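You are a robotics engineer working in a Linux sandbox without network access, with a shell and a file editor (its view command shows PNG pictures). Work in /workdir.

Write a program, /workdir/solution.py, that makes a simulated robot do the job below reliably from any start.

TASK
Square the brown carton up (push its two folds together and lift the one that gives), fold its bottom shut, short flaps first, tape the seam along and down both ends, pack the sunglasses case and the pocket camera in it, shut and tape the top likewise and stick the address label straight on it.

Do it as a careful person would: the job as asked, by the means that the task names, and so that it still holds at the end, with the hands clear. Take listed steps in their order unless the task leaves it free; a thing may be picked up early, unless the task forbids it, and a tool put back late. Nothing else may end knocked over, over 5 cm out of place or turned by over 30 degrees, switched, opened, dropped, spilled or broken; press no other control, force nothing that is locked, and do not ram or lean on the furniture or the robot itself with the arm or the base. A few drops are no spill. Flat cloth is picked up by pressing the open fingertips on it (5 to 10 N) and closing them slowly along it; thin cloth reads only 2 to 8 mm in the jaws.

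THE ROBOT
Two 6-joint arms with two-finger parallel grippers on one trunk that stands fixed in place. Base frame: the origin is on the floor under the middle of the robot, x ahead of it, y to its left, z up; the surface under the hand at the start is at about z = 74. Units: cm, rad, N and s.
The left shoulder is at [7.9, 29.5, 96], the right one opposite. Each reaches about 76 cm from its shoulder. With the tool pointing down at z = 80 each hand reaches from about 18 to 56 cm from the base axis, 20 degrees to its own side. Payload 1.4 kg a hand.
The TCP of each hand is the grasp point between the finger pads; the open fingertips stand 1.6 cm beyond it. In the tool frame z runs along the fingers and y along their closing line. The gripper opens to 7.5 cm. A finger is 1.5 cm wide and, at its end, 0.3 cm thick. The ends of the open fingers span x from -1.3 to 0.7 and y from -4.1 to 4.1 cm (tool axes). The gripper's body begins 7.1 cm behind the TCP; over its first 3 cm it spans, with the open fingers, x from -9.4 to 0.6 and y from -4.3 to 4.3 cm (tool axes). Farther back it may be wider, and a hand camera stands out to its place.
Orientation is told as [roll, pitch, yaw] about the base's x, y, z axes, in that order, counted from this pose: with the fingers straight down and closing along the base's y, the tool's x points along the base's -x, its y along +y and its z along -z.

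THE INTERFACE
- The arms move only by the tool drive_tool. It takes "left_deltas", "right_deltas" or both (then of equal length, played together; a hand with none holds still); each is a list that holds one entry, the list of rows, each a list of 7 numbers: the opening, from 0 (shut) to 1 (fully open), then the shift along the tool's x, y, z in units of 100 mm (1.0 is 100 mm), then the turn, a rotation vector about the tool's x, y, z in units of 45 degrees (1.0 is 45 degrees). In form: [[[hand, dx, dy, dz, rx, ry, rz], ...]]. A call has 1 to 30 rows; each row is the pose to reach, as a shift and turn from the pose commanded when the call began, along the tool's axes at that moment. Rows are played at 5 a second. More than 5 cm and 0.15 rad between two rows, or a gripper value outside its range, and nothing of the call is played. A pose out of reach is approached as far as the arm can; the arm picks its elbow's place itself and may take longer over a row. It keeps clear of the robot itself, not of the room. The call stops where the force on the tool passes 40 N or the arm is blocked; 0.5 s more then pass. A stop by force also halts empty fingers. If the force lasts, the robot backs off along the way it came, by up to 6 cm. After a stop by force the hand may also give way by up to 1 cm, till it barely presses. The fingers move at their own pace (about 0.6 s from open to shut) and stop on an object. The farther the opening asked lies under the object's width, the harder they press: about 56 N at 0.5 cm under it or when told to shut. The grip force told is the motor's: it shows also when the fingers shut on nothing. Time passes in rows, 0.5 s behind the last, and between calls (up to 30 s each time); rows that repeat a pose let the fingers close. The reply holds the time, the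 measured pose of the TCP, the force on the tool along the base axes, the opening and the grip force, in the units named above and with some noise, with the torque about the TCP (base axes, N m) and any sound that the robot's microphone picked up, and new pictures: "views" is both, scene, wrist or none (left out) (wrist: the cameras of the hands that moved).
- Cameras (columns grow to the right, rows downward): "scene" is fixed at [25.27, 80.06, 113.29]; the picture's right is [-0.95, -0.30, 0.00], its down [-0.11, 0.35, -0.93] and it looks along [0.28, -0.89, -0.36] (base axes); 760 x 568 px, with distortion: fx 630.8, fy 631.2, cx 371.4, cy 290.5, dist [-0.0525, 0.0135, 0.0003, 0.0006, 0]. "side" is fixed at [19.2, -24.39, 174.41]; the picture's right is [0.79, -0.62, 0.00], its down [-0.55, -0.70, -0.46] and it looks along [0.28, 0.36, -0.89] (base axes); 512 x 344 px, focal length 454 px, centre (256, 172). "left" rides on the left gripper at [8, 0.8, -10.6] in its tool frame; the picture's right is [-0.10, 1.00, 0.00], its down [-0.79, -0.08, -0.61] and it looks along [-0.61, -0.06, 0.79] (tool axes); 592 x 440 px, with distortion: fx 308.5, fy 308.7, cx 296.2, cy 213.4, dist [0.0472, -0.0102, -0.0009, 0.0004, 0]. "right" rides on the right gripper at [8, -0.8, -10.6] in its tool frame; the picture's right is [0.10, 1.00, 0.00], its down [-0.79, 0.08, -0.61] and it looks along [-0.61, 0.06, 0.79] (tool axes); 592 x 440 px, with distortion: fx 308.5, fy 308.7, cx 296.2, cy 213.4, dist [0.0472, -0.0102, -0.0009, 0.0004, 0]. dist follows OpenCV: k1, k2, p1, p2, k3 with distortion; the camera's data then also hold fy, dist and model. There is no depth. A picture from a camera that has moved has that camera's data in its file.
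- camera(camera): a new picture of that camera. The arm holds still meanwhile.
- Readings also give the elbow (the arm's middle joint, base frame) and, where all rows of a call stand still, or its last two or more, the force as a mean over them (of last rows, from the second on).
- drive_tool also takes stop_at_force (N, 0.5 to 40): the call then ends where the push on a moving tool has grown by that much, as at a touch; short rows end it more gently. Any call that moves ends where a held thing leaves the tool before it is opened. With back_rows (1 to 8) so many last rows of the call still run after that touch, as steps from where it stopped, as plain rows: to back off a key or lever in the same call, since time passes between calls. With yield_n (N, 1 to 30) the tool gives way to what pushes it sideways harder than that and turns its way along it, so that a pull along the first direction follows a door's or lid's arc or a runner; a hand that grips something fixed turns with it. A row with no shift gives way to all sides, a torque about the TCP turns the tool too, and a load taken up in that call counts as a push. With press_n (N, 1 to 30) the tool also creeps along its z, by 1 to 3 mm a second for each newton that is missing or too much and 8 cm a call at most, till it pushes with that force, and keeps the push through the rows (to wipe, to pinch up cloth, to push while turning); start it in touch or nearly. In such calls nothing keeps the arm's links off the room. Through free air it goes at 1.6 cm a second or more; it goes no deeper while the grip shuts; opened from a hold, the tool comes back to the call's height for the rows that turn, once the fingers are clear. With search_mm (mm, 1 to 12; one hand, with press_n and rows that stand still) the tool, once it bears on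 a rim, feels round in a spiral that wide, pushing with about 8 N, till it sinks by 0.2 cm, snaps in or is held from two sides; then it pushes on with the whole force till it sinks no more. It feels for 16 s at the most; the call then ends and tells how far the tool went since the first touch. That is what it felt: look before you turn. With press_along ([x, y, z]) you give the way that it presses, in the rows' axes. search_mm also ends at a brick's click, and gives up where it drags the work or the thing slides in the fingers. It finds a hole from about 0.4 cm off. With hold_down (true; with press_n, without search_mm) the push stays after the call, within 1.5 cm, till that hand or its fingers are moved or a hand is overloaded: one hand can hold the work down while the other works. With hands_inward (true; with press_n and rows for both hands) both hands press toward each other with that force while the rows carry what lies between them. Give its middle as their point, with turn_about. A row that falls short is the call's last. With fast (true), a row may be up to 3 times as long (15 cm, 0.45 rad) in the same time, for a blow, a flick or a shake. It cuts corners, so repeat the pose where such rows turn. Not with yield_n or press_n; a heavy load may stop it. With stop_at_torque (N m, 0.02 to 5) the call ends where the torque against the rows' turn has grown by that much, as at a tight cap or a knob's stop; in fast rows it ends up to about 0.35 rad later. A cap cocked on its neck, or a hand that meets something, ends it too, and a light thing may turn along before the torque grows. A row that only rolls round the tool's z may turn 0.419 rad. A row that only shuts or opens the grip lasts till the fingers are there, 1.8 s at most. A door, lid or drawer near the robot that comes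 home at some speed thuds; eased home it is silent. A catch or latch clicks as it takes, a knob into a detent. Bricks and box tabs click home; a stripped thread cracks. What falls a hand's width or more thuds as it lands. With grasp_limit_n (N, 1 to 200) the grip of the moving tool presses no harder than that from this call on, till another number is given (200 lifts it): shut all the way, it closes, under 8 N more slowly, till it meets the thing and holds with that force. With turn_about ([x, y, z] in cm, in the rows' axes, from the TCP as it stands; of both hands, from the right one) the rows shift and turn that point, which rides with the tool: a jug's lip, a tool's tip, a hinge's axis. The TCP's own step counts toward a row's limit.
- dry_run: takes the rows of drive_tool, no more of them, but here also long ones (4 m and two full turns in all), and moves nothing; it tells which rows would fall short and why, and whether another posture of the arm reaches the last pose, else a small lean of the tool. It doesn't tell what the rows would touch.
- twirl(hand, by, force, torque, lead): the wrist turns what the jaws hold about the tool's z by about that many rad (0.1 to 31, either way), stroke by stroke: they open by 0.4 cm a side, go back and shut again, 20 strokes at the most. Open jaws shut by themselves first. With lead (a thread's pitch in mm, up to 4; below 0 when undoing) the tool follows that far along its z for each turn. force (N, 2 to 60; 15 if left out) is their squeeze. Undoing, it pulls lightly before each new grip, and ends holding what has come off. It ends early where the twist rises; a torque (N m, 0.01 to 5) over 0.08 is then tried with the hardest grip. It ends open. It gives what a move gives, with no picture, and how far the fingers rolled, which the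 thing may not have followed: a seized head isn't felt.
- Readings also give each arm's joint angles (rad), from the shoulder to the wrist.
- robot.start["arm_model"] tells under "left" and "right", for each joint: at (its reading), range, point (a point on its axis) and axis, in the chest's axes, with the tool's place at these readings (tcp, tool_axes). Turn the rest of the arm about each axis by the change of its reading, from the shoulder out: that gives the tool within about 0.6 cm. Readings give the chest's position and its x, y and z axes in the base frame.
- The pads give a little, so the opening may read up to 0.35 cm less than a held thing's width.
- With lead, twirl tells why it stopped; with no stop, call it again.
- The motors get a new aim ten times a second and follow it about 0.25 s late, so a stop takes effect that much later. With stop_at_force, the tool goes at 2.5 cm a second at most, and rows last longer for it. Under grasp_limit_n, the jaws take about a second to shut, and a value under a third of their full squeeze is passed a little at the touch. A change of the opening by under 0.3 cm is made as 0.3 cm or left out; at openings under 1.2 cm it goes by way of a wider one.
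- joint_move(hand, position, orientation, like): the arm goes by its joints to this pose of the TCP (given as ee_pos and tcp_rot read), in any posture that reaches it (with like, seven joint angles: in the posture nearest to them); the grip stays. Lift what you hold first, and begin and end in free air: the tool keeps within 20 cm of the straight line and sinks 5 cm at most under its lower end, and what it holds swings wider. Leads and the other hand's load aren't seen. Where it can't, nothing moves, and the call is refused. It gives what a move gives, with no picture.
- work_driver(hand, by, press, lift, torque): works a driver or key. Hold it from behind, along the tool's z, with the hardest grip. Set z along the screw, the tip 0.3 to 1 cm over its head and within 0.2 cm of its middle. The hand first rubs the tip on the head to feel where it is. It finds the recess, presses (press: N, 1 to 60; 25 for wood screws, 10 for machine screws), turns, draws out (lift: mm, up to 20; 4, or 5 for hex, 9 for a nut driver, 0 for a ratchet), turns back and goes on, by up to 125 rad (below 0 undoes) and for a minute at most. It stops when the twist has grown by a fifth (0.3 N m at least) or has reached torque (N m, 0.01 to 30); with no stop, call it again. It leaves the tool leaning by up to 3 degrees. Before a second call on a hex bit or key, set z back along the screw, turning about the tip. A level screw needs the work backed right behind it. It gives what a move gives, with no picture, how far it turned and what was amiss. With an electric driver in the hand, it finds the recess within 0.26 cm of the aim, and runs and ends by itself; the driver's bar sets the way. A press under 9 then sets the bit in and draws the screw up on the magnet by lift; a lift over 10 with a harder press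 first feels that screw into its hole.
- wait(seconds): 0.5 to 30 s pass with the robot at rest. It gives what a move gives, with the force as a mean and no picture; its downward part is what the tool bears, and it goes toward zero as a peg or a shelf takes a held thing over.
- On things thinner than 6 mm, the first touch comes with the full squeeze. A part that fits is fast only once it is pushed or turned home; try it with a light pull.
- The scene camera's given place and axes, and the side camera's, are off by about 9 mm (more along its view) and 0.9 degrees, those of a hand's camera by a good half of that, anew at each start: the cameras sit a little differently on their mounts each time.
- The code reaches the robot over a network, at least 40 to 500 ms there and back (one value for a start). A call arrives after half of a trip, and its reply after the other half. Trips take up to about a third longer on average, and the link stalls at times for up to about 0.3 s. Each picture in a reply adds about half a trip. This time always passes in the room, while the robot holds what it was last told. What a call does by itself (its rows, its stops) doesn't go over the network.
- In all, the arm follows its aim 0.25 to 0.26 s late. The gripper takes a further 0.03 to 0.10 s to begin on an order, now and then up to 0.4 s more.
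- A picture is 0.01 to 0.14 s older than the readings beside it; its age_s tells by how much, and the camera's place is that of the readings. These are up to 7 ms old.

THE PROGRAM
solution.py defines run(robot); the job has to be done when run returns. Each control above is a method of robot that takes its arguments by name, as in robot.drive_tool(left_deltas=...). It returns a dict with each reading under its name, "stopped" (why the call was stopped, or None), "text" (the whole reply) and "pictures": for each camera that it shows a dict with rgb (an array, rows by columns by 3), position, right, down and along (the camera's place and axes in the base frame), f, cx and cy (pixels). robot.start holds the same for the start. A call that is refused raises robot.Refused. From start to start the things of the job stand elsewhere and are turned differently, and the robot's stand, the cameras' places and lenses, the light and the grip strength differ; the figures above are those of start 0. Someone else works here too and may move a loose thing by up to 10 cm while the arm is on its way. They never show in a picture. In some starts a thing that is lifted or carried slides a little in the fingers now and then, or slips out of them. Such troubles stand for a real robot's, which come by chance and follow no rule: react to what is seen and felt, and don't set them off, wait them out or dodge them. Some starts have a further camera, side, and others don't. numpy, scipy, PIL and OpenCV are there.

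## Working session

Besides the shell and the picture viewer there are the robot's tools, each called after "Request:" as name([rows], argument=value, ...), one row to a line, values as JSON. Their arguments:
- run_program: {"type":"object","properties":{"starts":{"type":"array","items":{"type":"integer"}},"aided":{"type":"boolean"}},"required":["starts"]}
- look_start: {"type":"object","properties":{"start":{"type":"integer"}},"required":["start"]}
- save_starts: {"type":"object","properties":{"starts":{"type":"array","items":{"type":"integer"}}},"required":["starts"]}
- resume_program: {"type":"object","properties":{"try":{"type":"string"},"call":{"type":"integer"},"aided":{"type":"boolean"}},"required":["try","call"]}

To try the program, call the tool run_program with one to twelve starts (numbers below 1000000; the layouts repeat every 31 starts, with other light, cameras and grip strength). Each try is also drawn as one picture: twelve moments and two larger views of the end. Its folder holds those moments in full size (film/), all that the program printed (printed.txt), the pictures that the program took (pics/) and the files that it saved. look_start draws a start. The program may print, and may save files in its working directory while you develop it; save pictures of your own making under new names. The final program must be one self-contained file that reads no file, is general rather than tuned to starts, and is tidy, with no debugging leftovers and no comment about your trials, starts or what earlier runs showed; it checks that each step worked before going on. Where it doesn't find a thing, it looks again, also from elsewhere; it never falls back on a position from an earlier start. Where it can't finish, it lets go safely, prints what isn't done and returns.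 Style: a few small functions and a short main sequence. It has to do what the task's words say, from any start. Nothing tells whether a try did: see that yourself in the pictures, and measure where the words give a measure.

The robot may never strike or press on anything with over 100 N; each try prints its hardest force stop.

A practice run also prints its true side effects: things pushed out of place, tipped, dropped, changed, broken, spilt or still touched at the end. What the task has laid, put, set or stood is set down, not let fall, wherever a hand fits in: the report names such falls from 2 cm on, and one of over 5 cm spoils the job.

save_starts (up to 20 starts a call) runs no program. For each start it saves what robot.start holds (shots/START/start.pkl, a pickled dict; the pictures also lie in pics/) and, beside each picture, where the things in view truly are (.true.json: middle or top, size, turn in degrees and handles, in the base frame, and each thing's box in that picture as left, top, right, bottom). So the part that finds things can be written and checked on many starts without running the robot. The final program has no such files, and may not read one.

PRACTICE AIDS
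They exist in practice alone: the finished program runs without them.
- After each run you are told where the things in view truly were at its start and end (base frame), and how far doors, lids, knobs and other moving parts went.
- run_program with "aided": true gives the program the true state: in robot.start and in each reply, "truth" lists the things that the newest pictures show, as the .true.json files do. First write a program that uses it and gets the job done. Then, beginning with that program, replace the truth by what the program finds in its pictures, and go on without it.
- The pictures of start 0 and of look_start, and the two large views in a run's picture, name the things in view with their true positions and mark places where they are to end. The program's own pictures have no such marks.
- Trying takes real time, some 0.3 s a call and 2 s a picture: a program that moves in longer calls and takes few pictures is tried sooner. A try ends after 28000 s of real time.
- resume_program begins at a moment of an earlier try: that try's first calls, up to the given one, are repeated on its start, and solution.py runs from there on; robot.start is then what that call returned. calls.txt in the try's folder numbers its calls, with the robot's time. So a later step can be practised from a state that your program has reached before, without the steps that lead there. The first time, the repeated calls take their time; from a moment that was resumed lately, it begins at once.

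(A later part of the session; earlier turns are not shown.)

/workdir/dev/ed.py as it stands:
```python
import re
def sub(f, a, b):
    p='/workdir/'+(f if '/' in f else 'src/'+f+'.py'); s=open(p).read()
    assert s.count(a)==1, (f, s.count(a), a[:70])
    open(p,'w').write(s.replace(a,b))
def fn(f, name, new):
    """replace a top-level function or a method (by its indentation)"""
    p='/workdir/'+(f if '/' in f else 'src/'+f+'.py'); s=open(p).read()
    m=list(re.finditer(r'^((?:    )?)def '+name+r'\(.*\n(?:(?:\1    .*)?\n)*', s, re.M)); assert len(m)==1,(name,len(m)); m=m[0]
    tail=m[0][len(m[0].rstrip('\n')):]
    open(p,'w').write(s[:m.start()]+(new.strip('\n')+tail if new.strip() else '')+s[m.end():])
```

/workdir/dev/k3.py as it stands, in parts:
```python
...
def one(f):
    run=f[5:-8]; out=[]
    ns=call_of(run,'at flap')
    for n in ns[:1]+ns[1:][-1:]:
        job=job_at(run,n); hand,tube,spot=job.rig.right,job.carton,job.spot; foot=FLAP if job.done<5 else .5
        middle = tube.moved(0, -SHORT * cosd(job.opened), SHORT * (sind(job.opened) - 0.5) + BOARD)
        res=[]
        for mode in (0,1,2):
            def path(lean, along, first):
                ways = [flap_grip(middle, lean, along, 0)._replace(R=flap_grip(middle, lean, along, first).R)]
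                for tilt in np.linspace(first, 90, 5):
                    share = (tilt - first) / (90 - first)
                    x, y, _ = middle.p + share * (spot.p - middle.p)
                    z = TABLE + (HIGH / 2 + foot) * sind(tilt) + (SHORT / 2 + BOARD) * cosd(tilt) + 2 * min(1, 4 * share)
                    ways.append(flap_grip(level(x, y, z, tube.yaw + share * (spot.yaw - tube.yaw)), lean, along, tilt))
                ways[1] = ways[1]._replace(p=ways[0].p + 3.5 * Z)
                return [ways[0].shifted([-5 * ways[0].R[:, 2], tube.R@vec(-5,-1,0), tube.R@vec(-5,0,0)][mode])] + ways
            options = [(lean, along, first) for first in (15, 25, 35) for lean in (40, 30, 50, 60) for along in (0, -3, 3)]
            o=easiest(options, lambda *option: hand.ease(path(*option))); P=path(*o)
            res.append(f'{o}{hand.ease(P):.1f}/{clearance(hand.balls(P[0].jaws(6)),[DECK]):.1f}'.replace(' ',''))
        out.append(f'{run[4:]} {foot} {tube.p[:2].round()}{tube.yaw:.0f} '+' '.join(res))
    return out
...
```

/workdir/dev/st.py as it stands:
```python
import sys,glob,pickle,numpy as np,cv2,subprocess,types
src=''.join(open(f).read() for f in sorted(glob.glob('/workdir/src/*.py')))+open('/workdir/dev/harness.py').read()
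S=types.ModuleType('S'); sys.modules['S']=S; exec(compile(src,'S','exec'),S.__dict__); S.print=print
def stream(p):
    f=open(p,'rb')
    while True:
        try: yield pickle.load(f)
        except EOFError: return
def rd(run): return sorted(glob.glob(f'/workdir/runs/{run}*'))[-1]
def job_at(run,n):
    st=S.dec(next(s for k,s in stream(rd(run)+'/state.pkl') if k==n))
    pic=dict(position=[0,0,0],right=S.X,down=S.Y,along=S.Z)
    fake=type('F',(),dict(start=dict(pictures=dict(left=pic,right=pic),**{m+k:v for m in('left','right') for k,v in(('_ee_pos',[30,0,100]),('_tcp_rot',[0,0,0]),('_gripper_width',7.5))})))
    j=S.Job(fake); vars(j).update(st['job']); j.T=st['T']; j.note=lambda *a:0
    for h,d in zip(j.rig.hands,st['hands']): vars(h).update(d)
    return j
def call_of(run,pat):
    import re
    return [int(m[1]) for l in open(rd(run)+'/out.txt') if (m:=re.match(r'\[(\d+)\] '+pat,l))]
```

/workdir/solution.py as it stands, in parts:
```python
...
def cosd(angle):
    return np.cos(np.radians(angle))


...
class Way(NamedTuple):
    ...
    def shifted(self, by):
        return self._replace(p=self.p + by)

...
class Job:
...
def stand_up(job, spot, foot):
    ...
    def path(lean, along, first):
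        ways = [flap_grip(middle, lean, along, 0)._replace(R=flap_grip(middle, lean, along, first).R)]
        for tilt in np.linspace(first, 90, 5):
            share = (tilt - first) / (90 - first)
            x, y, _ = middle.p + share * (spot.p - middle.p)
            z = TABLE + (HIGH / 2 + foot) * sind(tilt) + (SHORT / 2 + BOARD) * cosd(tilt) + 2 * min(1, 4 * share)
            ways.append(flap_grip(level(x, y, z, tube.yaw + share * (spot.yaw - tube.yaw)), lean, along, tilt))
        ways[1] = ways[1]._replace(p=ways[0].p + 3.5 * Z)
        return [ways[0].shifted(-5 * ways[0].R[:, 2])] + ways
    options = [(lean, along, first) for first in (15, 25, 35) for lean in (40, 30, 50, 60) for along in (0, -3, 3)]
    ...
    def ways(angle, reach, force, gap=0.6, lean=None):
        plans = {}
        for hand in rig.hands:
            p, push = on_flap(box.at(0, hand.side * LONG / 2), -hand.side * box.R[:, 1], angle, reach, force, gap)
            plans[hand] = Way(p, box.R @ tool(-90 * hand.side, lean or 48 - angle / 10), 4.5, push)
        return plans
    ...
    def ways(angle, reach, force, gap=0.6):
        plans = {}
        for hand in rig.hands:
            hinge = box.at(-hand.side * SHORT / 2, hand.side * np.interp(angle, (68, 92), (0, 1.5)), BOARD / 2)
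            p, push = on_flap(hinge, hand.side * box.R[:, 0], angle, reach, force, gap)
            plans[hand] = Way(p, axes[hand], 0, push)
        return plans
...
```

View /workdir/tmp/m.png

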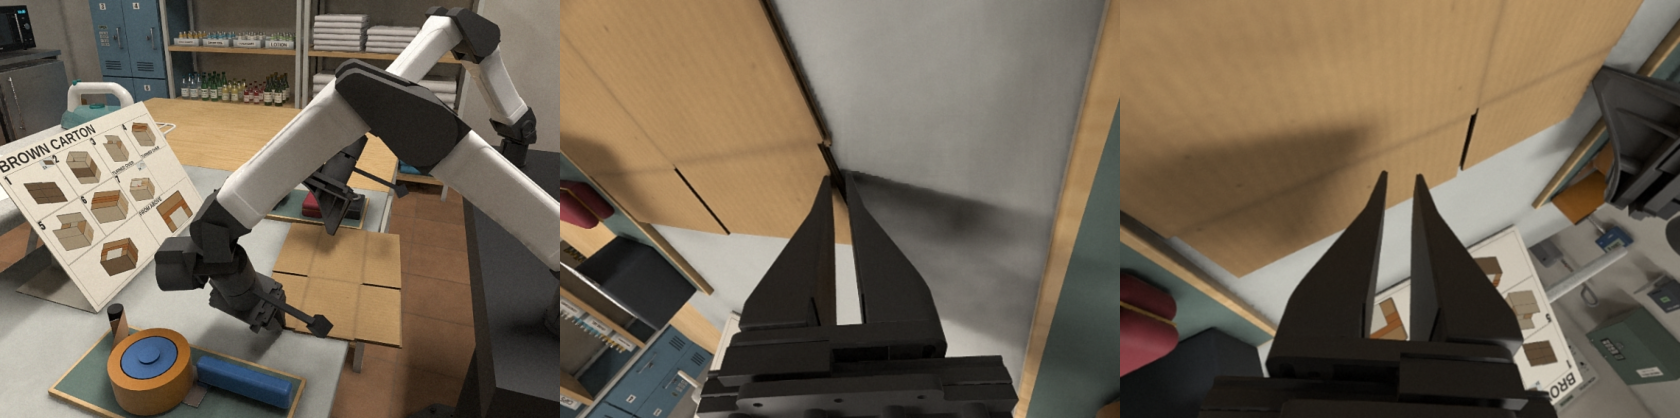

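```bash
cd /workdir && sed -i 's/\[-5 \* ways\[0\].R\[:, 2\], tube.R@vec(-5,-1,0), tube.R@vec(-5,0,0)\]/[-5 * ways[0].R[:, 2], -4.2\/cosd(lean) * ways[0].R[:, 2]]/; s/for mode in (0,1,2)/for mode in (0,1)/; s/jaws(6)/jaws(5.5)/; s/if l.count(.(40,0,15)1.0.)<3/if l.split()[-1].split("\/")[0]!=l.split()[-2].split("\/")[0] or float(l.split("\/")[-1])<0.3/' dev/k3.py && OMP_NUM_THREADS=1 python3 dev/k3.py; python3 - <<'E'
import sys; sys.path.insert(0,'dev')
from ed import *
sub('c_steps','return [ways[0].shifted(-5 * ways[0].R[:, 2])] + ways','return [ways[0].shifted(-4.2 / cosd(lean) * ways[0].R[:, 2])] + ways')
E
dev/final; cp solution.py tmp/solution_106.py; diff tmp/solution_102.py solution.py; grep -n "flap_grip" src/*.py | cut -c1-90
```

```text
60
start127 7.0 [42. 10.]-6 (40,0,15)1.0/0.3 (40,0,15)1.0/0.2
start127 0.5 [41.  4.]1 (40,3,15)1.0/0.2 (40,3,15)1.0/0.1
start132 7.0 [43. 14.]-8 (60,0,15)1.0/1.6 (60,0,25)1.0/3.0
start132 0.5 [47. 12.]0 (60,3,15)1.0/5.3 (50,-3,25)1.0/5.9
start133 0.5 [44.  3.]0 (40,3,15)1.0/1.5 (30,0,15)1.0/1.4
start139 7.0 [42. -0.]-3 (30,0,15)1.0/0.2 (30,0,15)1.0/0.2
start143 0.5 [41.  4.]0 (40,3,15)1.0/0.1 (40,0,25)1.0/2.5
start146 0.5 [44.  2.]1 (40,3,15)1.0/1.4 (30,0,15)1.0/1.3
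start180 0.5 [44.  3.]0 (40,3,15)1.0/1.4 (30,0,15)1.0/1.3
unused in module {'weight'}
undefined set()
2085 lines; longest 165
1208c1208
<         return [ways[0].shifted(-5 * ways[0].R[:, 2])] + ways
---
>         return [ways[0].shifted(-4.2 / cosd(lean) * ways[0].R[:, 2])] + ways
src/c_steps.py:229:def flap_grip(spot, lean, along=0.0, tilt=90.0):
src/c_steps.py:241:        ways = [flap_grip(middle, lean, along, 0)._replace(R=flap_grip(
src/c_steps.py:246:            ways.append(flap_grip(level(x, y, z, tube.yaw + share * (sp
src/c_steps.py:339:        start, end = (flap_grip(frame.moved(-back, 0, -HIGH / 2), lean,
```

Request:
run_program(starts=[475,506,442,408,409,410,412,414,416,417,418,419])

```text
start 475: the program ran to its end; ended at 1817 s after 1001 calls; force stops 0; side effects: none; picture: runs/106_start475/film.png
truly, at the start (base frame, cm): brown carton middle [53.3, 24.8, 74.2], turned -79.0 degrees; sunglasses case middle [56.9, -15.1, 77.1], turned -179.0 degrees; brown carton inside top [48.9, 24.0, 81.3], turned -79.0 degrees; pocket camera middle [56.8, -6.8, 76.9], turned -179.0 degrees; address label middle [57.1, -26.9, 82.7], turned -179.0 degrees; brown carton left bottom flap middle [44.6, 26.3, 74.8], turned to 0.0 degrees (shut 90.0, open 0.0); brown carton front bottom flap middle [44.8, 23.2, 74.2], turned to 0.0 degrees (shut 90.0, open 0.0); brown carton back bottom flap middle [47.4, 9.5, 75.1], turned to 0.0 degrees (shut 90.0, open 0.0); label feeder middle [57.2, -29.5, 78.9], turned -179.0 degrees; brown carton right bottom flap middle [48.3, 6.6, 74.4], turned to -0.0 degrees (shut 90.0, open 0.0); brown carton left wall middle [52.7, 27.8, 74.8], turned to 2.0 degrees (shut 90.0, open 0.0); brown carton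 back wall middle [55.8, 11.1, 75.1], turned to 178.0 degrees (shut 90.0, open 0.0); brown carton right wall middle [56.4, 8.1, 74.4], turned to 2.0 degrees (shut 90.0, open 0.0); lost property board middle [57.0, -19.6, 74.6], turned -179.0 degrees; brown carton left top flap middle [60.8, 29.3, 74.8], turned to 0.0 degrees (shut 90.0, open 0.0)
truly, at the end (base frame, cm): brown carton middle [50.8, 3.3, 79.2], turned -137.0 degrees; sunglasses case middle [42.0, 10.1, 76.6], turned 39.0 degrees; pocket camera middle [48.0, 5.9, 76.4], turned 43.0 degrees; address label middle [46.7, 7.0, 84.5], turned -49.0 degrees; brown carton back top flap middle [43.2, 11.1, 84.3], turned to 90.2 degrees (shut 90.0, open 0.0); brown carton right top flap middle [40.9, 4.0, 83.9], turned to 90.0 degrees (shut 90.0, open 0.0); brown carton back wall middle [40.8, 13.7, 79.2], turned to 90.7 degrees (shut 90.0, open 0.0); brown carton right wall middle [38.4, 1.5, 79.2], turned to 89.3 degrees (shut 90.0, open 0.0); brown carton front top flap middle [48.3, 5.9, 84.3], turned to 90.3 degrees (shut 90.0, open 0.0); brown carton left top flap middle [50.6, 13.0, 83.9], turned to 90.0 degrees (shut 90.0, open 0.0); brown carton back bottom flap middle [43.2, 11.1, 74.2], turned to 90.0 degrees (shut 90.0, open 0.0); brown carton left wall middle [53.1, 15.5, 79.2], turned to 89.3 degrees (shut 90.0, open 0.0); brown carton left bottom flap middle [50.6, 13.0, 74.5], turned to 89.7 degrees (shut 90.0, open 0.0); brown carton front bottom flap middle [48.3, 5.9, 74.2], turned to 90.0 degrees (shut 90.0, open 0.0)
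truly, parts that move: brown carton left bottom flap turns from 90 (shut) to 0 (open) degrees: 0 at the start, 0 to 147.7 on the way, 89.7 at the end; brown carton front bottom flap turns from 90 (shut) to 0 (open) degrees: 0 at the start, -0.3 to 90.4 on the way, 90 at the end; brown carton back bottom flap turns from 90 (shut) to 0 (open) degrees: 0 at the start, -13.4 to 90.3 on the way, 90 at the end; brown carton right bottom flap turns from 90 (shut) to 0 (open) degrees: -0 at the start, -0 to 148.3 on the way, 89.8 at the end; brown carton left wall turns from 90 (shut) to 0 (open) degrees: 2 at the start, 2 to 135 on the way, 89.3 at the end; brown carton back wall turns from 90 (shut) to 0 (open) degrees: 178 at the start, 45 to 178 on the way, 90.7 at the end; brown carton right wall turns from 90 (shut) to 0 (open) degrees: 2 at the start, 2 to 135 on the way, 89.3 at the end; brown carton left top flap turns from 90 (shut) to 0 (open) degrees: 0 at the start, 0 to 146 on the way, 90 at the end
The carton is packed, taped and labelled.

start 506: the program ran to its end; ended at 1634 s after 977 calls; force stops 0; side effects: none; picture: runs/106_start506/film.png
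truly, at the start (base frame, cm): brown carton middle [53.3, 24.8, 74.2], turned -79.0 degrees; sunglasses case middle [56.9, -15.1, 77.1], turned -179.0 degrees; brown carton inside top [48.9, 24.0, 81.3], turned -79.0 degrees; pocket camera middle [56.8, -6.8, 76.9], turned -179.0 degrees; address label middle [57.1, -26.9, 82.7], turned -179.0 degrees; brown carton left bottom flap middle [44.6, 26.3, 74.8], turned to 0.0 degrees (shut 90.0, open 0.0); brown carton front bottom flap middle [44.8, 23.2, 74.2], turned to 0.0 degrees (shut 90.0, open 0.0); brown carton back bottom flap middle [47.4, 9.5, 75.1], turned to 0.0 degrees (shut 90.0, open 0.0); brown carton left wall middle [52.7, 27.8, 74.8], turned to 2.0 degrees (shut 90.0, open 0.0); brown carton right bottom flap middle [48.3, 6.6, 74.4], turned to -0.0 degrees (shut 90.0, open 0.0); brown carton back wall middle [55.8, 11.1, 75.1], turned to 178.0 degrees (shut 90.0, open 0.0); brown carton right wall middle [56.4, 8.1, 74.4], turned to 2.0 degrees (shut 90.0, open 0.0); brown carton left top flap middle [60.8, 29.3, 74.8], turned to 0.0 degrees (shut 90.0, open 0.0); label feeder middle [57.2, -29.5, 78.9], turned -179.0 degrees; brown carton front top flap middle [61.8, 26.4, 74.2], turned to 0.0 degrees (shut 90.0, open 0.0); brown carton back top flap middle [64.3, 12.6, 75.1], turned to 0.0 degrees (shut 90.0, open 0.0)
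truly, at the end (base frame, cm): brown carton middle [50.6, 3.5, 79.2], turned -135.0 degrees; sunglasses case middle [41.8, 10.6, 76.6], turned 48.0 degrees; brown carton inside top [45.5, 8.6, 74.8], turned -135.0 degrees; pocket camera middle [48.1, 6.0, 76.4], turned 45.0 degrees; address label middle [46.6, 6.8, 84.5], turned -51.0 degrees; brown carton back top flap middle [43.0, 11.1, 84.3], turned to 90.2 degrees (shut 90.0, open 0.0); brown carton right top flap middle [40.8, 3.9, 83.9], turned to 90.0 degrees (shut 90.0, open 0.0); brown carton back wall middle [40.4, 13.6, 79.2], turned to 90.3 degrees (shut 90.0, open 0.0); brown carton right wall middle [38.3, 1.4, 79.2], turned to 89.7 degrees (shut 90.0, open 0.0); brown carton front top flap middle [48.1, 6.0, 84.3], turned to 90.3 degrees (shut 90.0, open 0.0); brown carton left top flap middle [50.2, 13.2, 83.9], turned to 90.0 degrees (shut 90.0, open 0.0); brown carton back bottom flap middle [43.0, 11.1, 74.2], turned to 90.0 degrees (shut 90.0, open 0.0); brown carton left wall middle [52.7, 15.7, 79.2], turned to 89.7 degrees (shut 90.0, open 0.0); brown carton left bottom flap middle [50.2, 13.2, 74.5], turned to 89.7 degrees (shut 90.0, open 0.0); brown carton front bottom flap middle [48.1, 6.0, 74.2], turned to 90.0 degrees (shut 90.0, open 0.0)
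truly, parts that move: brown carton left bottom flap turns from 90 (shut) to 0 (open) degrees: 0 at the start, 0 to 147.1 on the way, 89.7 at the end; brown carton front bottom flap turns from 90 (shut) to 0 (open) degrees: 0 at the start, -0.2 to 90.3 on the way, 90 at the end; brown carton back bottom flap turns from 90 (shut) to 0 (open) degrees: 0 at the start, -14.1 to 90.3 on the way, 90 at the end; brown carton left wall turns from 90 (shut) to 0 (open) degrees: 2 at the start, 2 to 135 on the way, 89.7 at the end; brown carton right bottom flap turns from 90 (shut) to 0 (open) degrees: -0 at the start, -0 to 147.7 on the way, 89.9 at the end; brown carton back wall turns from 90 (shut) to 0 (open) degrees: 178 at the start, 45 to 178 on the way, 90.3 at the end; brown carton right wall turns from 90 (shut) to 0 (open) degrees: 2 at the start, 2 to 135 on the way, 89.7 at the end; brown carton left top flap turns from 90 (shut) to 0 (open) degrees: 0 at the start, 0 to 138.3 on the way, 90 at the end
The carton is packed, taped and labelled.

start 442: the program ran to its end; ended at 1032 s after 638 calls; force stops 0; side effects: none; picture: runs/106_start442/film.png
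truly, at the start (base frame, cm): brown carton middle [53.0, 26.6, 74.2], turned -109.0 degrees; sunglasses case middle [49.9, -12.2, 77.1], turned -88.0 degrees; brown carton inside top [48.8, 28.0, 81.3], turned -109.0 degrees; pocket camera middle [41.6, -12.4, 76.9], turned -88.0 degrees; address label middle [61.7, -11.8, 82.7], turned -88.0 degrees; brown carton back bottom flap middle [40.3, 16.1, 75.1], turned to 0.0 degrees (shut 90.0, open 0.0); brown carton right bottom flap middle [39.8, 13.1, 74.4], turned to -0.0 degrees (shut 90.0, open 0.0); brown carton front bottom flap middle [44.8, 29.3, 74.2], turned to 0.0 degrees (shut 90.0, open 0.0); brown carton left bottom flap middle [46.2, 32.1, 74.8], turned to 0.0 degrees (shut 90.0, open 0.0); brown carton back wall middle [48.5, 13.3, 75.1], turned to 178.0 degrees (shut 90.0, open 0.0); brown carton left wall middle [54.0, 29.4, 74.8], turned to 2.0 degrees (shut 90.0, open 0.0); brown carton back top flap middle [56.7, 10.5, 75.1], turned to 0.0 degrees (shut 90.0, open 0.0); brown carton right top flap middle [55.4, 7.8, 74.4], turned to -0.0 degrees (shut 90.0, open 0.0); brown carton front top flap middle [61.2, 23.8, 74.2], turned to 0.0 degrees (shut 90.0, open 0.0); brown carton left top flap middle [61.8, 26.8, 74.8], turned to 0.0 degrees (shut 90.0, open 0.0); blue tape gun middle [54.1, 47.2, 78.1], turned -1.0 degrees
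truly, at the end (base frame, cm): brown carton middle [46.3, 10.5, 79.2], turned -83.0 degrees; sunglasses case middle [35.4, 9.3, 76.6], turned 93.0 degrees; brown carton inside top [39.2, 9.7, 74.8], turned -83.0 degrees; pocket camera middle [42.7, -11.5, 76.9], turned -89.0 degrees; address label middle [61.7, -11.8, 82.7], turned -88.0 degrees; brown carton back top flap middle [32.0, 8.3, 87.9], turned to -1.5 degrees (shut 90.0, open 0.0); brown carton left top flap middle [38.0, 19.5, 87.5], turned to -0.0 degrees (shut 90.0, open 0.0); brown carton back wall middle [32.1, 8.3, 79.2], turned to 92.5 degrees (shut 90.0, open 0.0); brown carton right top flap middle [40.4, -0.8, 87.5], turned to -1.4 degrees (shut 90.0, open 0.0); brown carton front top flap middle [46.2, 10.5, 87.9], turned to 0.8 degrees (shut 90.0, open 0.0); brown carton left wall middle [38.0, 19.5, 79.2], turned to 87.5 degrees (shut 90.0, open 0.0); brown carton back bottom flap middle [35.7, 8.7, 74.2], turned to 90.2 degrees (shut 90.0, open 0.0); brown carton left bottom flap middle [38.6, 16.0, 74.6], turned to 89.9 degrees (shut 90.0, open 0.0); brown carton right wall middle [40.4, -0.7, 79.2], turned to 87.5 degrees (shut 90.0, open 0.0); brown carton front bottom flap middle [42.8, 10.1, 74.2], turned to 90.2 degrees (shut 90.0, open 0.0); brown carton right bottom flap middle [39.8, 2.8, 74.6], turned to 89.9 degrees (shut 90.0, open 0.0)
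truly, parts that move: brown carton back bottom flap turns from 90 (shut) to 0 (open) degrees: 0 at the start, -14.8 to 90.3 on the way, 90.2 at the end; brown carton right bottom flap turns from 90 (shut) to 0 (open) degrees: -0 at the start, -0 to 147.3 on the way, 89.9 at the end; brown carton front bottom flap turns from 90 (shut) to 0 (open) degrees: 0 at the start, -0.6 to 90.4 on the way, 90.2 at the end; brown carton left bottom flap turns from 90 (shut) to 0 (open) degrees: 0 at the start, 0 to 147.2 on the way, 89.9 at the end; brown carton back wall turns from 90 (shut) to 0 (open) degrees: 178 at the start, 45 to 178 on the way, 92.5 at the end; brown carton left wall turns from 90 (shut) to 0 (open) degrees: 2 at the start, 2 to 135 on the way, 87.5 at the end; brown carton back top flap turns from 90 (shut) to 0 (open) degrees: 0 at the start, -1.5 to 1.3 on the way, -1.5 at the end; brown carton right top flap turns from 90 (shut) to 0 (open) degrees: -0 at the start, -1.5 to -0 on the way, -1.4 at the end
pack_camera: an arm fell short of its way
pack_camera: an arm fell short of its way
pack_camera: an arm fell short of its way
pack_camera: an arm fell short of its way
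pack_camera: an arm fell short of its way
pack_camera: an arm fell short of its way
Not done: fill carton, shut top, tape top, stick label

start 408: the program ran to its end; ended at 1487 s after 952 calls; force stops 0; side effects: none; picture: runs/106_start408/film.png
truly, at the start (base frame, cm): brown carton middle [46.2, 18.1, 74.2], turned -99.0 degrees; sunglasses case middle [48.9, -18.1, 77.1], turned 106.0 degrees; brown carton inside top [41.7, 18.8, 81.3], turned -99.0 degrees; pocket camera middle [56.9, -15.8, 76.9], turned 106.0 degrees; address label middle [37.6, -21.4, 82.7], turned 106.0 degrees; brown carton back bottom flap middle [35.5, 5.5, 75.1], turned to 0.0 degrees (shut 90.0, open 0.0); brown carton front bottom flap middle [37.6, 19.4, 74.2], turned to 0.0 degrees (shut 90.0, open 0.0); brown carton left bottom flap middle [38.5, 22.3, 74.8], turned to 0.0 degrees (shut 90.0, open 0.0); brown carton back wall middle [44.1, 4.3, 75.1], turned to 178.0 degrees (shut 90.0, open 0.0); brown carton left wall middle [46.6, 21.1, 74.8], turned to 2.0 degrees (shut 90.0, open 0.0); brown carton right wall middle [43.6, 1.3, 74.4], turned to 2.0 degrees (shut 90.0, open 0.0); label feeder middle [35.1, -22.2, 78.9], turned 106.0 degrees; brown carton back top flap middle [52.6, 3.0, 75.1], turned to 0.0 degrees (shut 90.0, open 0.0); brown carton left top flap middle [54.8, 19.8, 74.8], turned to 0.0 degrees (shut 90.0, open 0.0); brown carton front top flap middle [54.7, 16.8, 74.2], turned to 0.0 degrees (shut 90.0, open 0.0); brown carton right top flap middle [51.8, 0.0, 74.4], turned to -0.0 degrees (shut 90.0, open 0.0)
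truly, at the end (base frame, cm): brown carton middle [43.7, 5.3, 79.2], turned -130.0 degrees; sunglasses case middle [35.3, 12.9, 76.6], turned 50.0 degrees; brown carton inside top [38.2, 9.9, 74.8], turned -130.0 degrees; pocket camera middle [42.7, 9.6, 76.4], turned 48.0 degrees; address label middle [39.7, 8.6, 84.5], turned 141.0 degrees; brown carton back top flap middle [35.4, 12.2, 84.3], turned to 90.2 degrees (shut 90.0, open 0.0); brown carton right top flap middle [33.9, 4.8, 83.9], turned to 89.9 degrees (shut 90.0, open 0.0); brown carton back wall middle [32.6, 14.4, 79.2], turned to 90.4 degrees (shut 90.0, open 0.0); brown carton front top flap middle [41.0, 7.6, 84.3], turned to 90.3 degrees (shut 90.0, open 0.0); brown carton left top flap middle [42.4, 15.0, 83.9], turned to 89.9 degrees (shut 90.0, open 0.0); label feeder middle [35.1, -22.2, 78.9], turned 106.0 degrees; brown carton right wall middle [31.7, 2.0, 79.2], turned to 89.6 degrees (shut 90.0, open 0.0); brown carton back bottom flap middle [35.4, 12.2, 74.2], turned to 90.0 degrees (shut 90.0, open 0.0); brown carton left wall middle [44.7, 17.7, 79.2], turned to 89.6 degrees (shut 90.0, open 0.0); brown carton left bottom flap middle [42.4, 15.0, 74.5], turned to 89.7 degrees (shut 90.0, open 0.0); brown carton front bottom flap middle [41.0, 7.6, 74.2], turned to 90.0 degrees (shut 90.0, open 0.0)
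truly, parts that move: brown carton back bottom flap turns from 90 (shut) to 0 (open) degrees: 0 at the start, -6.8 to 90.3 on the way, 90 at the end; brown carton front bottom flap turns from 90 (shut) to 0 (open) degrees: 0 at the start, 0 to 90.4 on the way, 90 at the end; brown carton left bottom flap turns from 90 (shut) to 0 (open) degrees: 0 at the start, 0 to 147.4 on the way, 89.7 at the end; brown carton back wall turns from 90 (shut) to 0 (open) degrees: 178 at the start, 45 to 178 on the way, 90.4 at the end; brown carton left wall turns from 90 (shut) to 0 (open) degrees: 2 at the start, 2 to 135 on the way, 89.6 at the end; brown carton right wall turns from 90 (shut) to 0 (open) degrees: 2 at the start, 2 to 135 on the way, 89.6 at the end; brown carton back top flap turns from 90 (shut) to 0 (open) degrees: 0 at the start, -0.3 to 90.3 on the way, 90.2 at the end; brown carton left top flap turns from 90 (shut) to 0 (open) degrees: 0 at the start, 0 to 138.2 on the way, 89.9 at the end
The carton is packed, taped and labelled.

start 409: the program ran to its end; ended at 1709 s after 1019 calls; force stops 0; side effects: none; picture: runs/106_start409/film.png
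truly, at the start (base frame, cm): brown carton middle [51.2, 9.9, 74.2], turned -98.0 degrees; sunglasses case middle [39.1, -29.9, 77.1], turned -86.0 degrees; brown carton inside top [46.7, 10.5, 81.3], turned -98.0 degrees; pocket camera middle [30.8, -30.5, 76.9], turned -86.0 degrees; address label middle [50.9, -28.9, 82.7], turned -85.0 degrees; lost property board middle [43.6, -29.5, 74.6], turned -85.0 degrees; label feeder middle [53.5, -28.7, 78.9], turned -85.0 degrees; brown carton back bottom flap middle [40.7, -2.8, 75.1], turned to 0.0 degrees (shut 90.0, open 0.0); brown carton front bottom flap middle [42.6, 11.1, 74.2], turned to 0.0 degrees (shut 90.0, open 0.0); brown carton right bottom flap middle [40.7, -5.8, 74.4], turned to -0.0 degrees (shut 90.0, open 0.0); brown carton left bottom flap middle [43.4, 14.0, 74.8], turned to 0.0 degrees (shut 90.0, open 0.0); brown carton back wall middle [49.2, -3.9, 75.1], turned to 178.0 degrees (shut 90.0, open 0.0); brown carton right wall middle [48.8, -6.9, 74.4], turned to 2.0 degrees (shut 90.0, open 0.0); brown carton left wall middle [51.6, 12.9, 74.8], turned to 2.0 degrees (shut 90.0, open 0.0); brown carton right top flap middle [57.0, -8.0, 74.4], turned to -0.0 degrees (shut 90.0, open 0.0); brown carton back top flap middle [57.8, -5.1, 75.1], turned to 0.0 degrees (shut 90.0, open 0.0)
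truly, at the end (base frame, cm): brown carton middle [44.8, -4.0, 79.2], turned -129.0 degrees; sunglasses case middle [35.0, 1.6, 76.6], turned 51.0 degrees; pocket camera middle [42.2, -1.4, 76.4], turned 49.0 degrees; address label middle [40.7, -1.0, 84.5], turned -38.0 degrees; brown carton right top flap middle [35.0, -4.7, 83.9], turned to 90.0 degrees (shut 90.0, open 0.0); brown carton back top flap middle [36.3, 2.6, 84.3], turned to 90.2 degrees (shut 90.0, open 0.0); brown carton right wall middle [32.8, -7.5, 79.2], turned to 89.3 degrees (shut 90.0, open 0.0); brown carton back wall middle [33.5, 4.8, 79.2], turned to 90.7 degrees (shut 90.0, open 0.0); brown carton left top flap middle [43.3, 5.5, 83.9], turned to 90.0 degrees (shut 90.0, open 0.0); brown carton front top flap middle [42.0, -1.8, 84.3], turned to 90.3 degrees (shut 90.0, open 0.0); brown carton left wall middle [45.5, 8.4, 79.2], turned to 89.3 degrees (shut 90.0, open 0.0); brown carton back bottom flap middle [36.3, 2.6, 74.2], turned to 90.0 degrees (shut 90.0, open 0.0); brown carton left bottom flap middle [43.3, 5.5, 74.5], turned to 89.7 degrees (shut 90.0, open 0.0); brown carton front bottom flap middle [42.0, -1.8, 74.2], turned to 90.0 degrees (shut 90.0, open 0.0); lost property board middle [43.6, -29.5, 74.6], turned -86.0 degrees; blue tape gun middle [43.5, 32.5, 78.1], turned 4.0 degrees
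truly, parts that move: brown carton back bottom flap turns from 90 (shut) to 0 (open) degrees: 0 at the start, -13 to 90.3 on the way, 90 at the end; brown carton front bottom flap turns from 90 (shut) to 0 (open) degrees: 0 at the start, 0 to 90.4 on the way, 90 at the end; brown carton right bottom flap turns from 90 (shut) to 0 (open) degrees: -0 at the start, -0 to 147.7 on the way, 89.7 at the end; brown carton left bottom flap turns from 90 (shut) to 0 (open) degrees: 0 at the start, 0 to 146.9 on the way, 89.7 at the end; brown carton back wall turns from 90 (shut) to 0 (open) degrees: 178 at the start, 45 to 178 on the way, 90.7 at the end; brown carton right wall turns from 90 (shut) to 0 (open) degrees: 2 at the start, 2 to 135 on the way, 89.3 at the end; brown carton left wall turns from 90 (shut) to 0 (open) degrees: 2 at the start, 2 to 135 on the way, 89.3 at the end; brown carton right top flap turns from 90 (shut) to 0 (open) degrees: -0 at the start, -1 to 138.2 on the way, 90 at the end
tape_seam: the tape gun has slid in the jaws
pack_case: stopped in row 6 (right hand): the held thing left the tool; the commanded pose is now the measured one
The carton is packed, taped and labelled.

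start 410: the program ran to its end; ended at 1728 s after 973 calls; force stops 0; side effects: none; picture: runs/106_start410/film.png
truly, at the start (base frame, cm): brown carton middle [50.5, 9.8, 74.2], turned -91.0 degrees; sunglasses case middle [50.4, -27.0, 77.1], turned -93.0 degrees; brown carton inside top [46.0, 9.9, 81.3], turned -91.0 degrees; pocket camera middle [42.1, -26.6, 76.9], turned -93.0 degrees; address label middle [62.2, -27.7, 82.7], turned -93.0 degrees; brown carton front bottom flap middle [41.8, 10.0, 74.2], turned to 0.0 degrees (shut 90.0, open 0.0); brown carton left bottom flap middle [42.3, 13.0, 74.8], turned to 0.0 degrees (shut 90.0, open 0.0); brown carton back bottom flap middle [41.6, -4.0, 75.1], turned to 0.0 degrees (shut 90.0, open 0.0); brown carton right bottom flap middle [41.9, -7.0, 74.4], turned to -0.0 degrees (shut 90.0, open 0.0); brown carton left wall middle [50.5, 12.9, 74.8], turned to 2.0 degrees (shut 90.0, open 0.0); brown carton back wall middle [50.2, -4.1, 75.1], turned to 178.0 degrees (shut 90.0, open 0.0); brown carton right wall middle [50.2, -7.2, 74.4], turned to 2.0 degrees (shut 90.0, open 0.0); brown carton left top flap middle [58.8, 12.7, 74.8], turned to 0.0 degrees (shut 90.0, open 0.0); brown carton front top flap middle [59.1, 9.7, 74.2], turned to 0.0 degrees (shut 90.0, open 0.0); blue tape gun middle [51.5, 30.1, 78.1], turned 3.0 degrees; brown carton back top flap middle [58.9, -4.3, 75.1], turned to 0.0 degrees (shut 90.0, open 0.0)
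truly, at the end (base frame, cm): brown carton middle [45.6, -5.1, 79.2], turned -130.0 degrees; sunglasses case middle [37.7, 2.4, 76.6], turned 49.0 degrees; brown carton inside top [40.2, -0.4, 74.8], turned -130.0 degrees; pocket camera middle [43.5, -2.1, 76.4], turned 50.0 degrees; address label middle [41.4, -2.3, 84.5], turned -39.0 degrees; brown carton right top flap middle [35.9, -5.5, 83.9], turned to 90.0 degrees (shut 90.0, open 0.0); brown carton back top flap middle [37.3, 1.8, 84.3], turned to 90.2 degrees (shut 90.0, open 0.0); brown carton right wall middle [33.5, -8.2, 79.2], turned to 89.7 degrees (shut 90.0, open 0.0); brown carton back wall middle [34.6, 4.1, 79.2], turned to 90.3 degrees (shut 90.0, open 0.0); brown carton front top flap middle [42.9, -2.8, 84.3], turned to 90.3 degrees (shut 90.0, open 0.0); brown carton left top flap middle [44.4, 4.6, 83.9], turned to 90.0 degrees (shut 90.0, open 0.0); brown carton left wall middle [46.7, 7.3, 79.2], turned to 89.7 degrees (shut 90.0, open 0.0); brown carton back bottom flap middle [37.3, 1.8, 74.2], turned to 90.0 degrees (shut 90.0, open 0.0); brown carton front bottom flap middle [42.9, -2.8, 74.2], turned to 90.0 degrees (shut 90.0, open 0.0); brown carton left bottom flap middle [44.4, 4.6, 74.5], turned to 89.7 degrees (shut 90.0, open 0.0)
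truly, parts that move: brown carton front bottom flap turns from 90 (shut) to 0 (open) degrees: 0 at the start, 0 to 90.3 on the way, 90 at the end; brown carton left bottom flap turns from 90 (shut) to 0 (open) degrees: 0 at the start, 0 to 146.7 on the way, 89.7 at the end; brown carton back bottom flap turns from 90 (shut) to 0 (open) degrees: 0 at the start, -13 to 90.3 on the way, 90 at the end; brown carton right bottom flap turns from 90 (shut) to 0 (open) degrees: -0 at the start, -0.1 to 148.1 on the way, 89.7 at the end; brown carton left wall turns from 90 (shut) to 0 (open) degrees: 2 at the start, 2 to 135 on the way, 89.7 at the end; brown carton back wall turns from 90 (shut) to 0 (open) degrees: 178 at the start, 45 to 178 on the way, 90.3 at the end; brown carton right wall turns from 90 (shut) to 0 (open) degrees: 2 at the start, 2 to 135 on the way, 89.7 at the end; brown carton left top flap turns from 90 (shut) to 0 (open) degrees: 0 at the start, 0 to 138.2 on the way, 90 at the end
The carton is packed, taped and labelled.

start 412: the program ran to its end; ended at 1795 s after 990 calls; force stops 0; side effects: none; picture: runs/106_start412/film.png
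truly, at the start (base frame, cm): brown carton middle [47.9, 15.0, 74.2], turned -85.0 degrees; sunglasses case middle [58.1, -26.8, 77.1], turned 82.0 degrees; brown carton inside top [43.5, 14.6, 81.3], turned -85.0 degrees; pocket camera middle [66.3, -28.0, 76.9], turned 82.0 degrees; address label middle [46.4, -25.2, 82.7], turned 82.0 degrees; brown carton left bottom flap middle [39.4, 17.3, 74.8], turned to 0.0 degrees (shut 90.0, open 0.0); brown carton front bottom flap middle [39.3, 14.3, 74.2], turned to 0.0 degrees (shut 90.0, open 0.0); brown carton back bottom flap middle [40.5, 0.3, 75.1], turned to 0.0 degrees (shut 90.0, open 0.0); brown carton left wall middle [47.7, 18.0, 74.8], turned to 2.0 degrees (shut 90.0, open 0.0); brown carton right bottom flap middle [41.2, -2.6, 74.4], turned to -0.0 degrees (shut 90.0, open 0.0); brown carton back wall middle [49.1, 1.1, 75.1], turned to 178.0 degrees (shut 90.0, open 0.0); brown carton right wall middle [49.4, -1.9, 74.4], turned to 2.0 degrees (shut 90.0, open 0.0); brown carton left top flap middle [55.9, 18.7, 74.8], turned to 0.0 degrees (shut 90.0, open 0.0); brown carton front top flap middle [56.5, 15.8, 74.2], turned to 0.0 degrees (shut 90.0, open 0.0); blue tape gun middle [45.0, 37.6, 78.1], turned 3.0 degrees; label feeder middle [43.8, -24.9, 78.9], turned 82.0 degrees
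truly, at the end (base frame, cm): brown carton middle [47.3, 3.6, 79.2], turned -93.0 degrees; sunglasses case middle [36.0, 4.7, 76.6], turned 87.0 degrees; brown carton inside top [40.2, 4.0, 74.8], turned -93.0 degrees; pocket camera middle [43.7, 4.7, 76.4], turned 86.0 degrees; address label middle [42.4, 3.9, 84.5], turned -4.0 degrees; brown carton back top flap middle [36.5, 4.1, 84.3], turned to 90.2 degrees (shut 90.0, open 0.0); brown carton left top flap middle [40.5, 10.6, 83.9], turned to 89.9 degrees (shut 90.0, open 0.0); brown carton back wall middle [33.0, 4.3, 79.2], turned to 90.4 degrees (shut 90.0, open 0.0); brown carton right top flap middle [39.8, -2.6, 83.9], turned to 89.9 degrees (shut 90.0, open 0.0); brown carton front top flap middle [43.8, 3.8, 84.3], turned to 90.2 degrees (shut 90.0, open 0.0); brown carton left wall middle [40.7, 14.2, 79.2], turned to 89.6 degrees (shut 90.0, open 0.0); brown carton right wall middle [39.6, -6.2, 79.2], turned to 89.6 degrees (shut 90.0, open 0.0); label feeder middle [43.8, -24.9, 78.9], turned 82.0 degrees; brown carton left bottom flap middle [40.5, 10.6, 74.5], turned to 89.7 degrees (shut 90.0, open 0.0); brown carton back bottom flap middle [36.5, 4.1, 74.2], turned to 90.0 degrees (shut 90.0, open 0.0); brown carton front bottom flap middle [43.8, 3.8, 74.2], turned to 90.0 degrees (shut 90.0, open 0.0)
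truly, parts that move: brown carton left bottom flap turns from 90 (shut) to 0 (open) degrees: 0 at the start, 0 to 147.3 on the way, 89.7 at the end; brown carton front bottom flap turns from 90 (shut) to 0 (open) degrees: 0 at the start, 0 to 90.4 on the way, 90 at the end; brown carton back bottom flap turns from 90 (shut) to 0 (open) degrees: 0 at the start, -5.7 to 90.3 on the way, 90 at the end; brown carton left wall turns from 90 (shut) to 0 (open) degrees: 2 at the start, 2 to 135 on the way, 89.6 at the end; brown carton right bottom flap turns from 90 (shut) to 0 (open) degrees: -0 at the start, -0 to 147.7 on the way, 89.7 at the end; brown carton back wall turns from 90 (shut) to 0 (open) degrees: 178 at the start, 45 to 178 on the way, 90.4 at the end; brown carton right wall turns from 90 (shut) to 0 (open) degrees: 2 at the start, 2 to 135 on the way, 89.6 at the end; brown carton left top flap turns from 90 (shut) to 0 (open) degrees: 0 at the start, 0 to 138.2 on the way, 89.9 at the end
The carton is packed, taped and labelled.

start 414: the program ran to its end; ended at 1748 s after 987 calls; force stops 0; side effects: none; picture: runs/106_start414/film.png
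truly, at the start (base frame, cm): brown carton middle [53.1, 22.1, 74.2], turned -90.0 degrees; sunglasses case middle [55.7, -19.3, 77.1], turned 177.0 degrees; brown carton inside top [48.7, 22.1, 81.3], turned -90.0 degrees; pocket camera middle [56.0, -11.0, 76.9], turned 177.0 degrees; address label middle [55.1, -31.1, 82.7], turned 177.0 degrees; brown carton back bottom flap middle [44.4, 8.2, 75.1], turned to 0.0 degrees (shut 90.0, open 0.0); brown carton right bottom flap middle [44.8, 5.2, 74.4], turned to -0.0 degrees (shut 90.0, open 0.0); brown carton front bottom flap middle [44.5, 22.2, 74.2], turned to 0.0 degrees (shut 90.0, open 0.0); brown carton left bottom flap middle [44.9, 25.2, 74.8], turned to 0.0 degrees (shut 90.0, open 0.0); brown carton back wall middle [53.0, 8.1, 75.1], turned to 178.0 degrees (shut 90.0, open 0.0); brown carton right wall middle [53.0, 5.1, 74.4], turned to 2.0 degrees (shut 90.0, open 0.0); brown carton left wall middle [53.2, 25.1, 74.8], turned to 2.0 degrees (shut 90.0, open 0.0); label feeder middle [55.0, -33.7, 78.9], turned 177.0 degrees; brown carton back top flap middle [61.7, 8.0, 75.1], turned to 0.0 degrees (shut 90.0, open 0.0); brown carton right top flap middle [61.3, 5.0, 74.4], turned to -0.0 degrees (shut 90.0, open 0.0); brown carton front top flap middle [61.8, 22.0, 74.2], turned to 0.0 degrees (shut 90.0, open 0.0)
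truly, at the end (base frame, cm): brown carton middle [44.6, -3.7, 79.2], turned -133.0 degrees; sunglasses case middle [36.7, 4.2, 76.6], turned 49.0 degrees; brown carton inside top [39.4, 1.2, 74.8], turned -133.0 degrees; pocket camera middle [41.9, -1.7, 76.4], turned 47.0 degrees; address label middle [40.7, -0.8, 84.5], turned -46.0 degrees; brown carton right top flap middle [34.8, -3.6, 83.9], turned to 90.0 degrees (shut 90.0, open 0.0); brown carton back top flap middle [36.7, 3.6, 84.3], turned to 90.2 degrees (shut 90.0, open 0.0); brown carton right wall middle [32.3, -6.2, 79.2], turned to 89.6 degrees (shut 90.0, open 0.0); brown carton back wall middle [34.1, 6.1, 79.2], turned to 90.4 degrees (shut 90.0, open 0.0); brown carton front top flap middle [42.0, -1.3, 84.3], turned to 90.3 degrees (shut 90.0, open 0.0); brown carton left top flap middle [43.9, 6.0, 83.9], turned to 90.0 degrees (shut 90.0, open 0.0); brown carton left wall middle [46.3, 8.6, 79.2], turned to 89.6 degrees (shut 90.0, open 0.0); brown carton back bottom flap middle [36.7, 3.6, 74.2], turned to 90.0 degrees (shut 90.0, open 0.0); brown carton front bottom flap middle [42.0, -1.3, 74.2], turned to 90.0 degrees (shut 90.0, open 0.0); brown carton left bottom flap middle [43.9, 6.0, 74.5], turned to 89.7 degrees (shut 90.0, open 0.0)
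truly, parts that move: brown carton back bottom flap turns from 90 (shut) to 0 (open) degrees: 0 at the start, -6 to 90.3 on the way, 90 at the end; brown carton right bottom flap turns from 90 (shut) to 0 (open) degrees: -0 at the start, -0 to 148.3 on the way, 89.7 at the end; brown carton front bottom flap turns from 90 (shut) to 0 (open) degrees: 0 at the start, 0 to 90.3 on the way, 90 at the end; brown carton left bottom flap turns from 90 (shut) to 0 (open) degrees: 0 at the start, 0 to 146.1 on the way, 89.7 at the end; brown carton back wall turns from 90 (shut) to 0 (open) degrees: 178 at the start, 45 to 178 on the way, 90.4 at the end; brown carton right wall turns from 90 (shut) to 0 (open) degrees: 2 at the start, 2 to 135 on the way, 89.6 at the end; brown carton left wall turns from 90 (shut) to 0 (open) degrees: 2 at the start, 2 to 135 on the way, 89.6 at the end; brown carton back top flap turns from 90 (shut) to 0 (open) degrees: 0 at the start, -1 to 90.3 on the way, 90.2 at the end
The carton is packed, taped and labelled.

start 416: the program ran to its end; ended at 1715 s after 978 calls; force stops 0; side effects: none; picture: runs/106_start416/film.png
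truly, at the start (base frame, cm): brown carton middle [47.0, 26.7, 74.2], turned -72.0 degrees; sunglasses case middle [47.8, -21.8, 77.1], turned -39.0 degrees; brown carton inside top [42.7, 25.3, 81.3], turned -72.0 degrees; pocket camera middle [42.6, -28.3, 76.9], turned -39.0 degrees; address label middle [55.2, -12.6, 82.7], turned -39.0 degrees; brown carton back bottom flap middle [43.0, 10.8, 75.1], turned to 0.0 degrees (shut 90.0, open 0.0); brown carton front bottom flap middle [38.7, 24.1, 74.2], turned to 0.0 degrees (shut 90.0, open 0.0); brown carton left bottom flap middle [38.2, 27.1, 74.8], turned to 0.0 degrees (shut 90.0, open 0.0); brown carton back wall middle [51.2, 13.4, 75.1], turned to 178.0 degrees (shut 90.0, open 0.0); brown carton left wall middle [46.1, 29.6, 74.8], turned to 2.0 degrees (shut 90.0, open 0.0); brown carton back top flap middle [59.4, 16.0, 75.1], turned to 0.0 degrees (shut 90.0, open 0.0); brown carton left top flap middle [53.9, 32.0, 74.8], turned to 0.0 degrees (shut 90.0, open 0.0); brown carton front top flap middle [55.2, 29.3, 74.2], turned to 0.0 degrees (shut 90.0, open 0.0); lost property board middle [50.6, -18.3, 74.6], turned -39.0 degrees; label feeder middle [56.8, -10.6, 78.9], turned -39.0 degrees; blue tape gun middle [47.9, 48.6, 78.1], turned -1.0 degrees
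truly, at the end (base frame, cm): brown carton middle [44.3, -3.2, 79.2], turned -131.0 degrees; sunglasses case middle [36.3, 4.4, 76.6], turned -130.0 degrees; pocket camera middle [42.6, -0.3, 76.4], turned -131.0 degrees; address label middle [40.4, -0.4, 84.5], turned -41.0 degrees; brown carton right top flap middle [34.5, -3.5, 83.9], turned to 90.0 degrees (shut 90.0, open 0.0); brown carton back top flap middle [36.1, 3.8, 84.3], turned to 90.2 degrees (shut 90.0, open 0.0); brown carton right wall middle [32.1, -6.2, 79.2], turned to 89.6 degrees (shut 90.0, open 0.0); brown carton back wall middle [33.4, 6.2, 79.2], turned to 90.4 degrees (shut 90.0, open 0.0); brown carton front top flap middle [41.6, -0.9, 84.3], turned to 90.3 degrees (shut 90.0, open 0.0); brown carton left top flap middle [43.2, 6.5, 83.9], turned to 90.0 degrees (shut 90.0, open 0.0); brown carton left wall middle [45.5, 9.2, 79.2], turned to 89.6 degrees (shut 90.0, open 0.0); brown carton back bottom flap middle [36.1, 3.8, 74.2], turned to 90.0 degrees (shut 90.0, open 0.0); brown carton left bottom flap middle [43.2, 6.5, 74.5], turned to 89.7 degrees (shut 90.0, open 0.0); brown carton front bottom flap middle [41.6, -0.9, 74.2], turned to 90.0 degrees (shut 90.0, open 0.0); lost property board middle [50.6, -18.3, 74.6], turned -39.0 degrees
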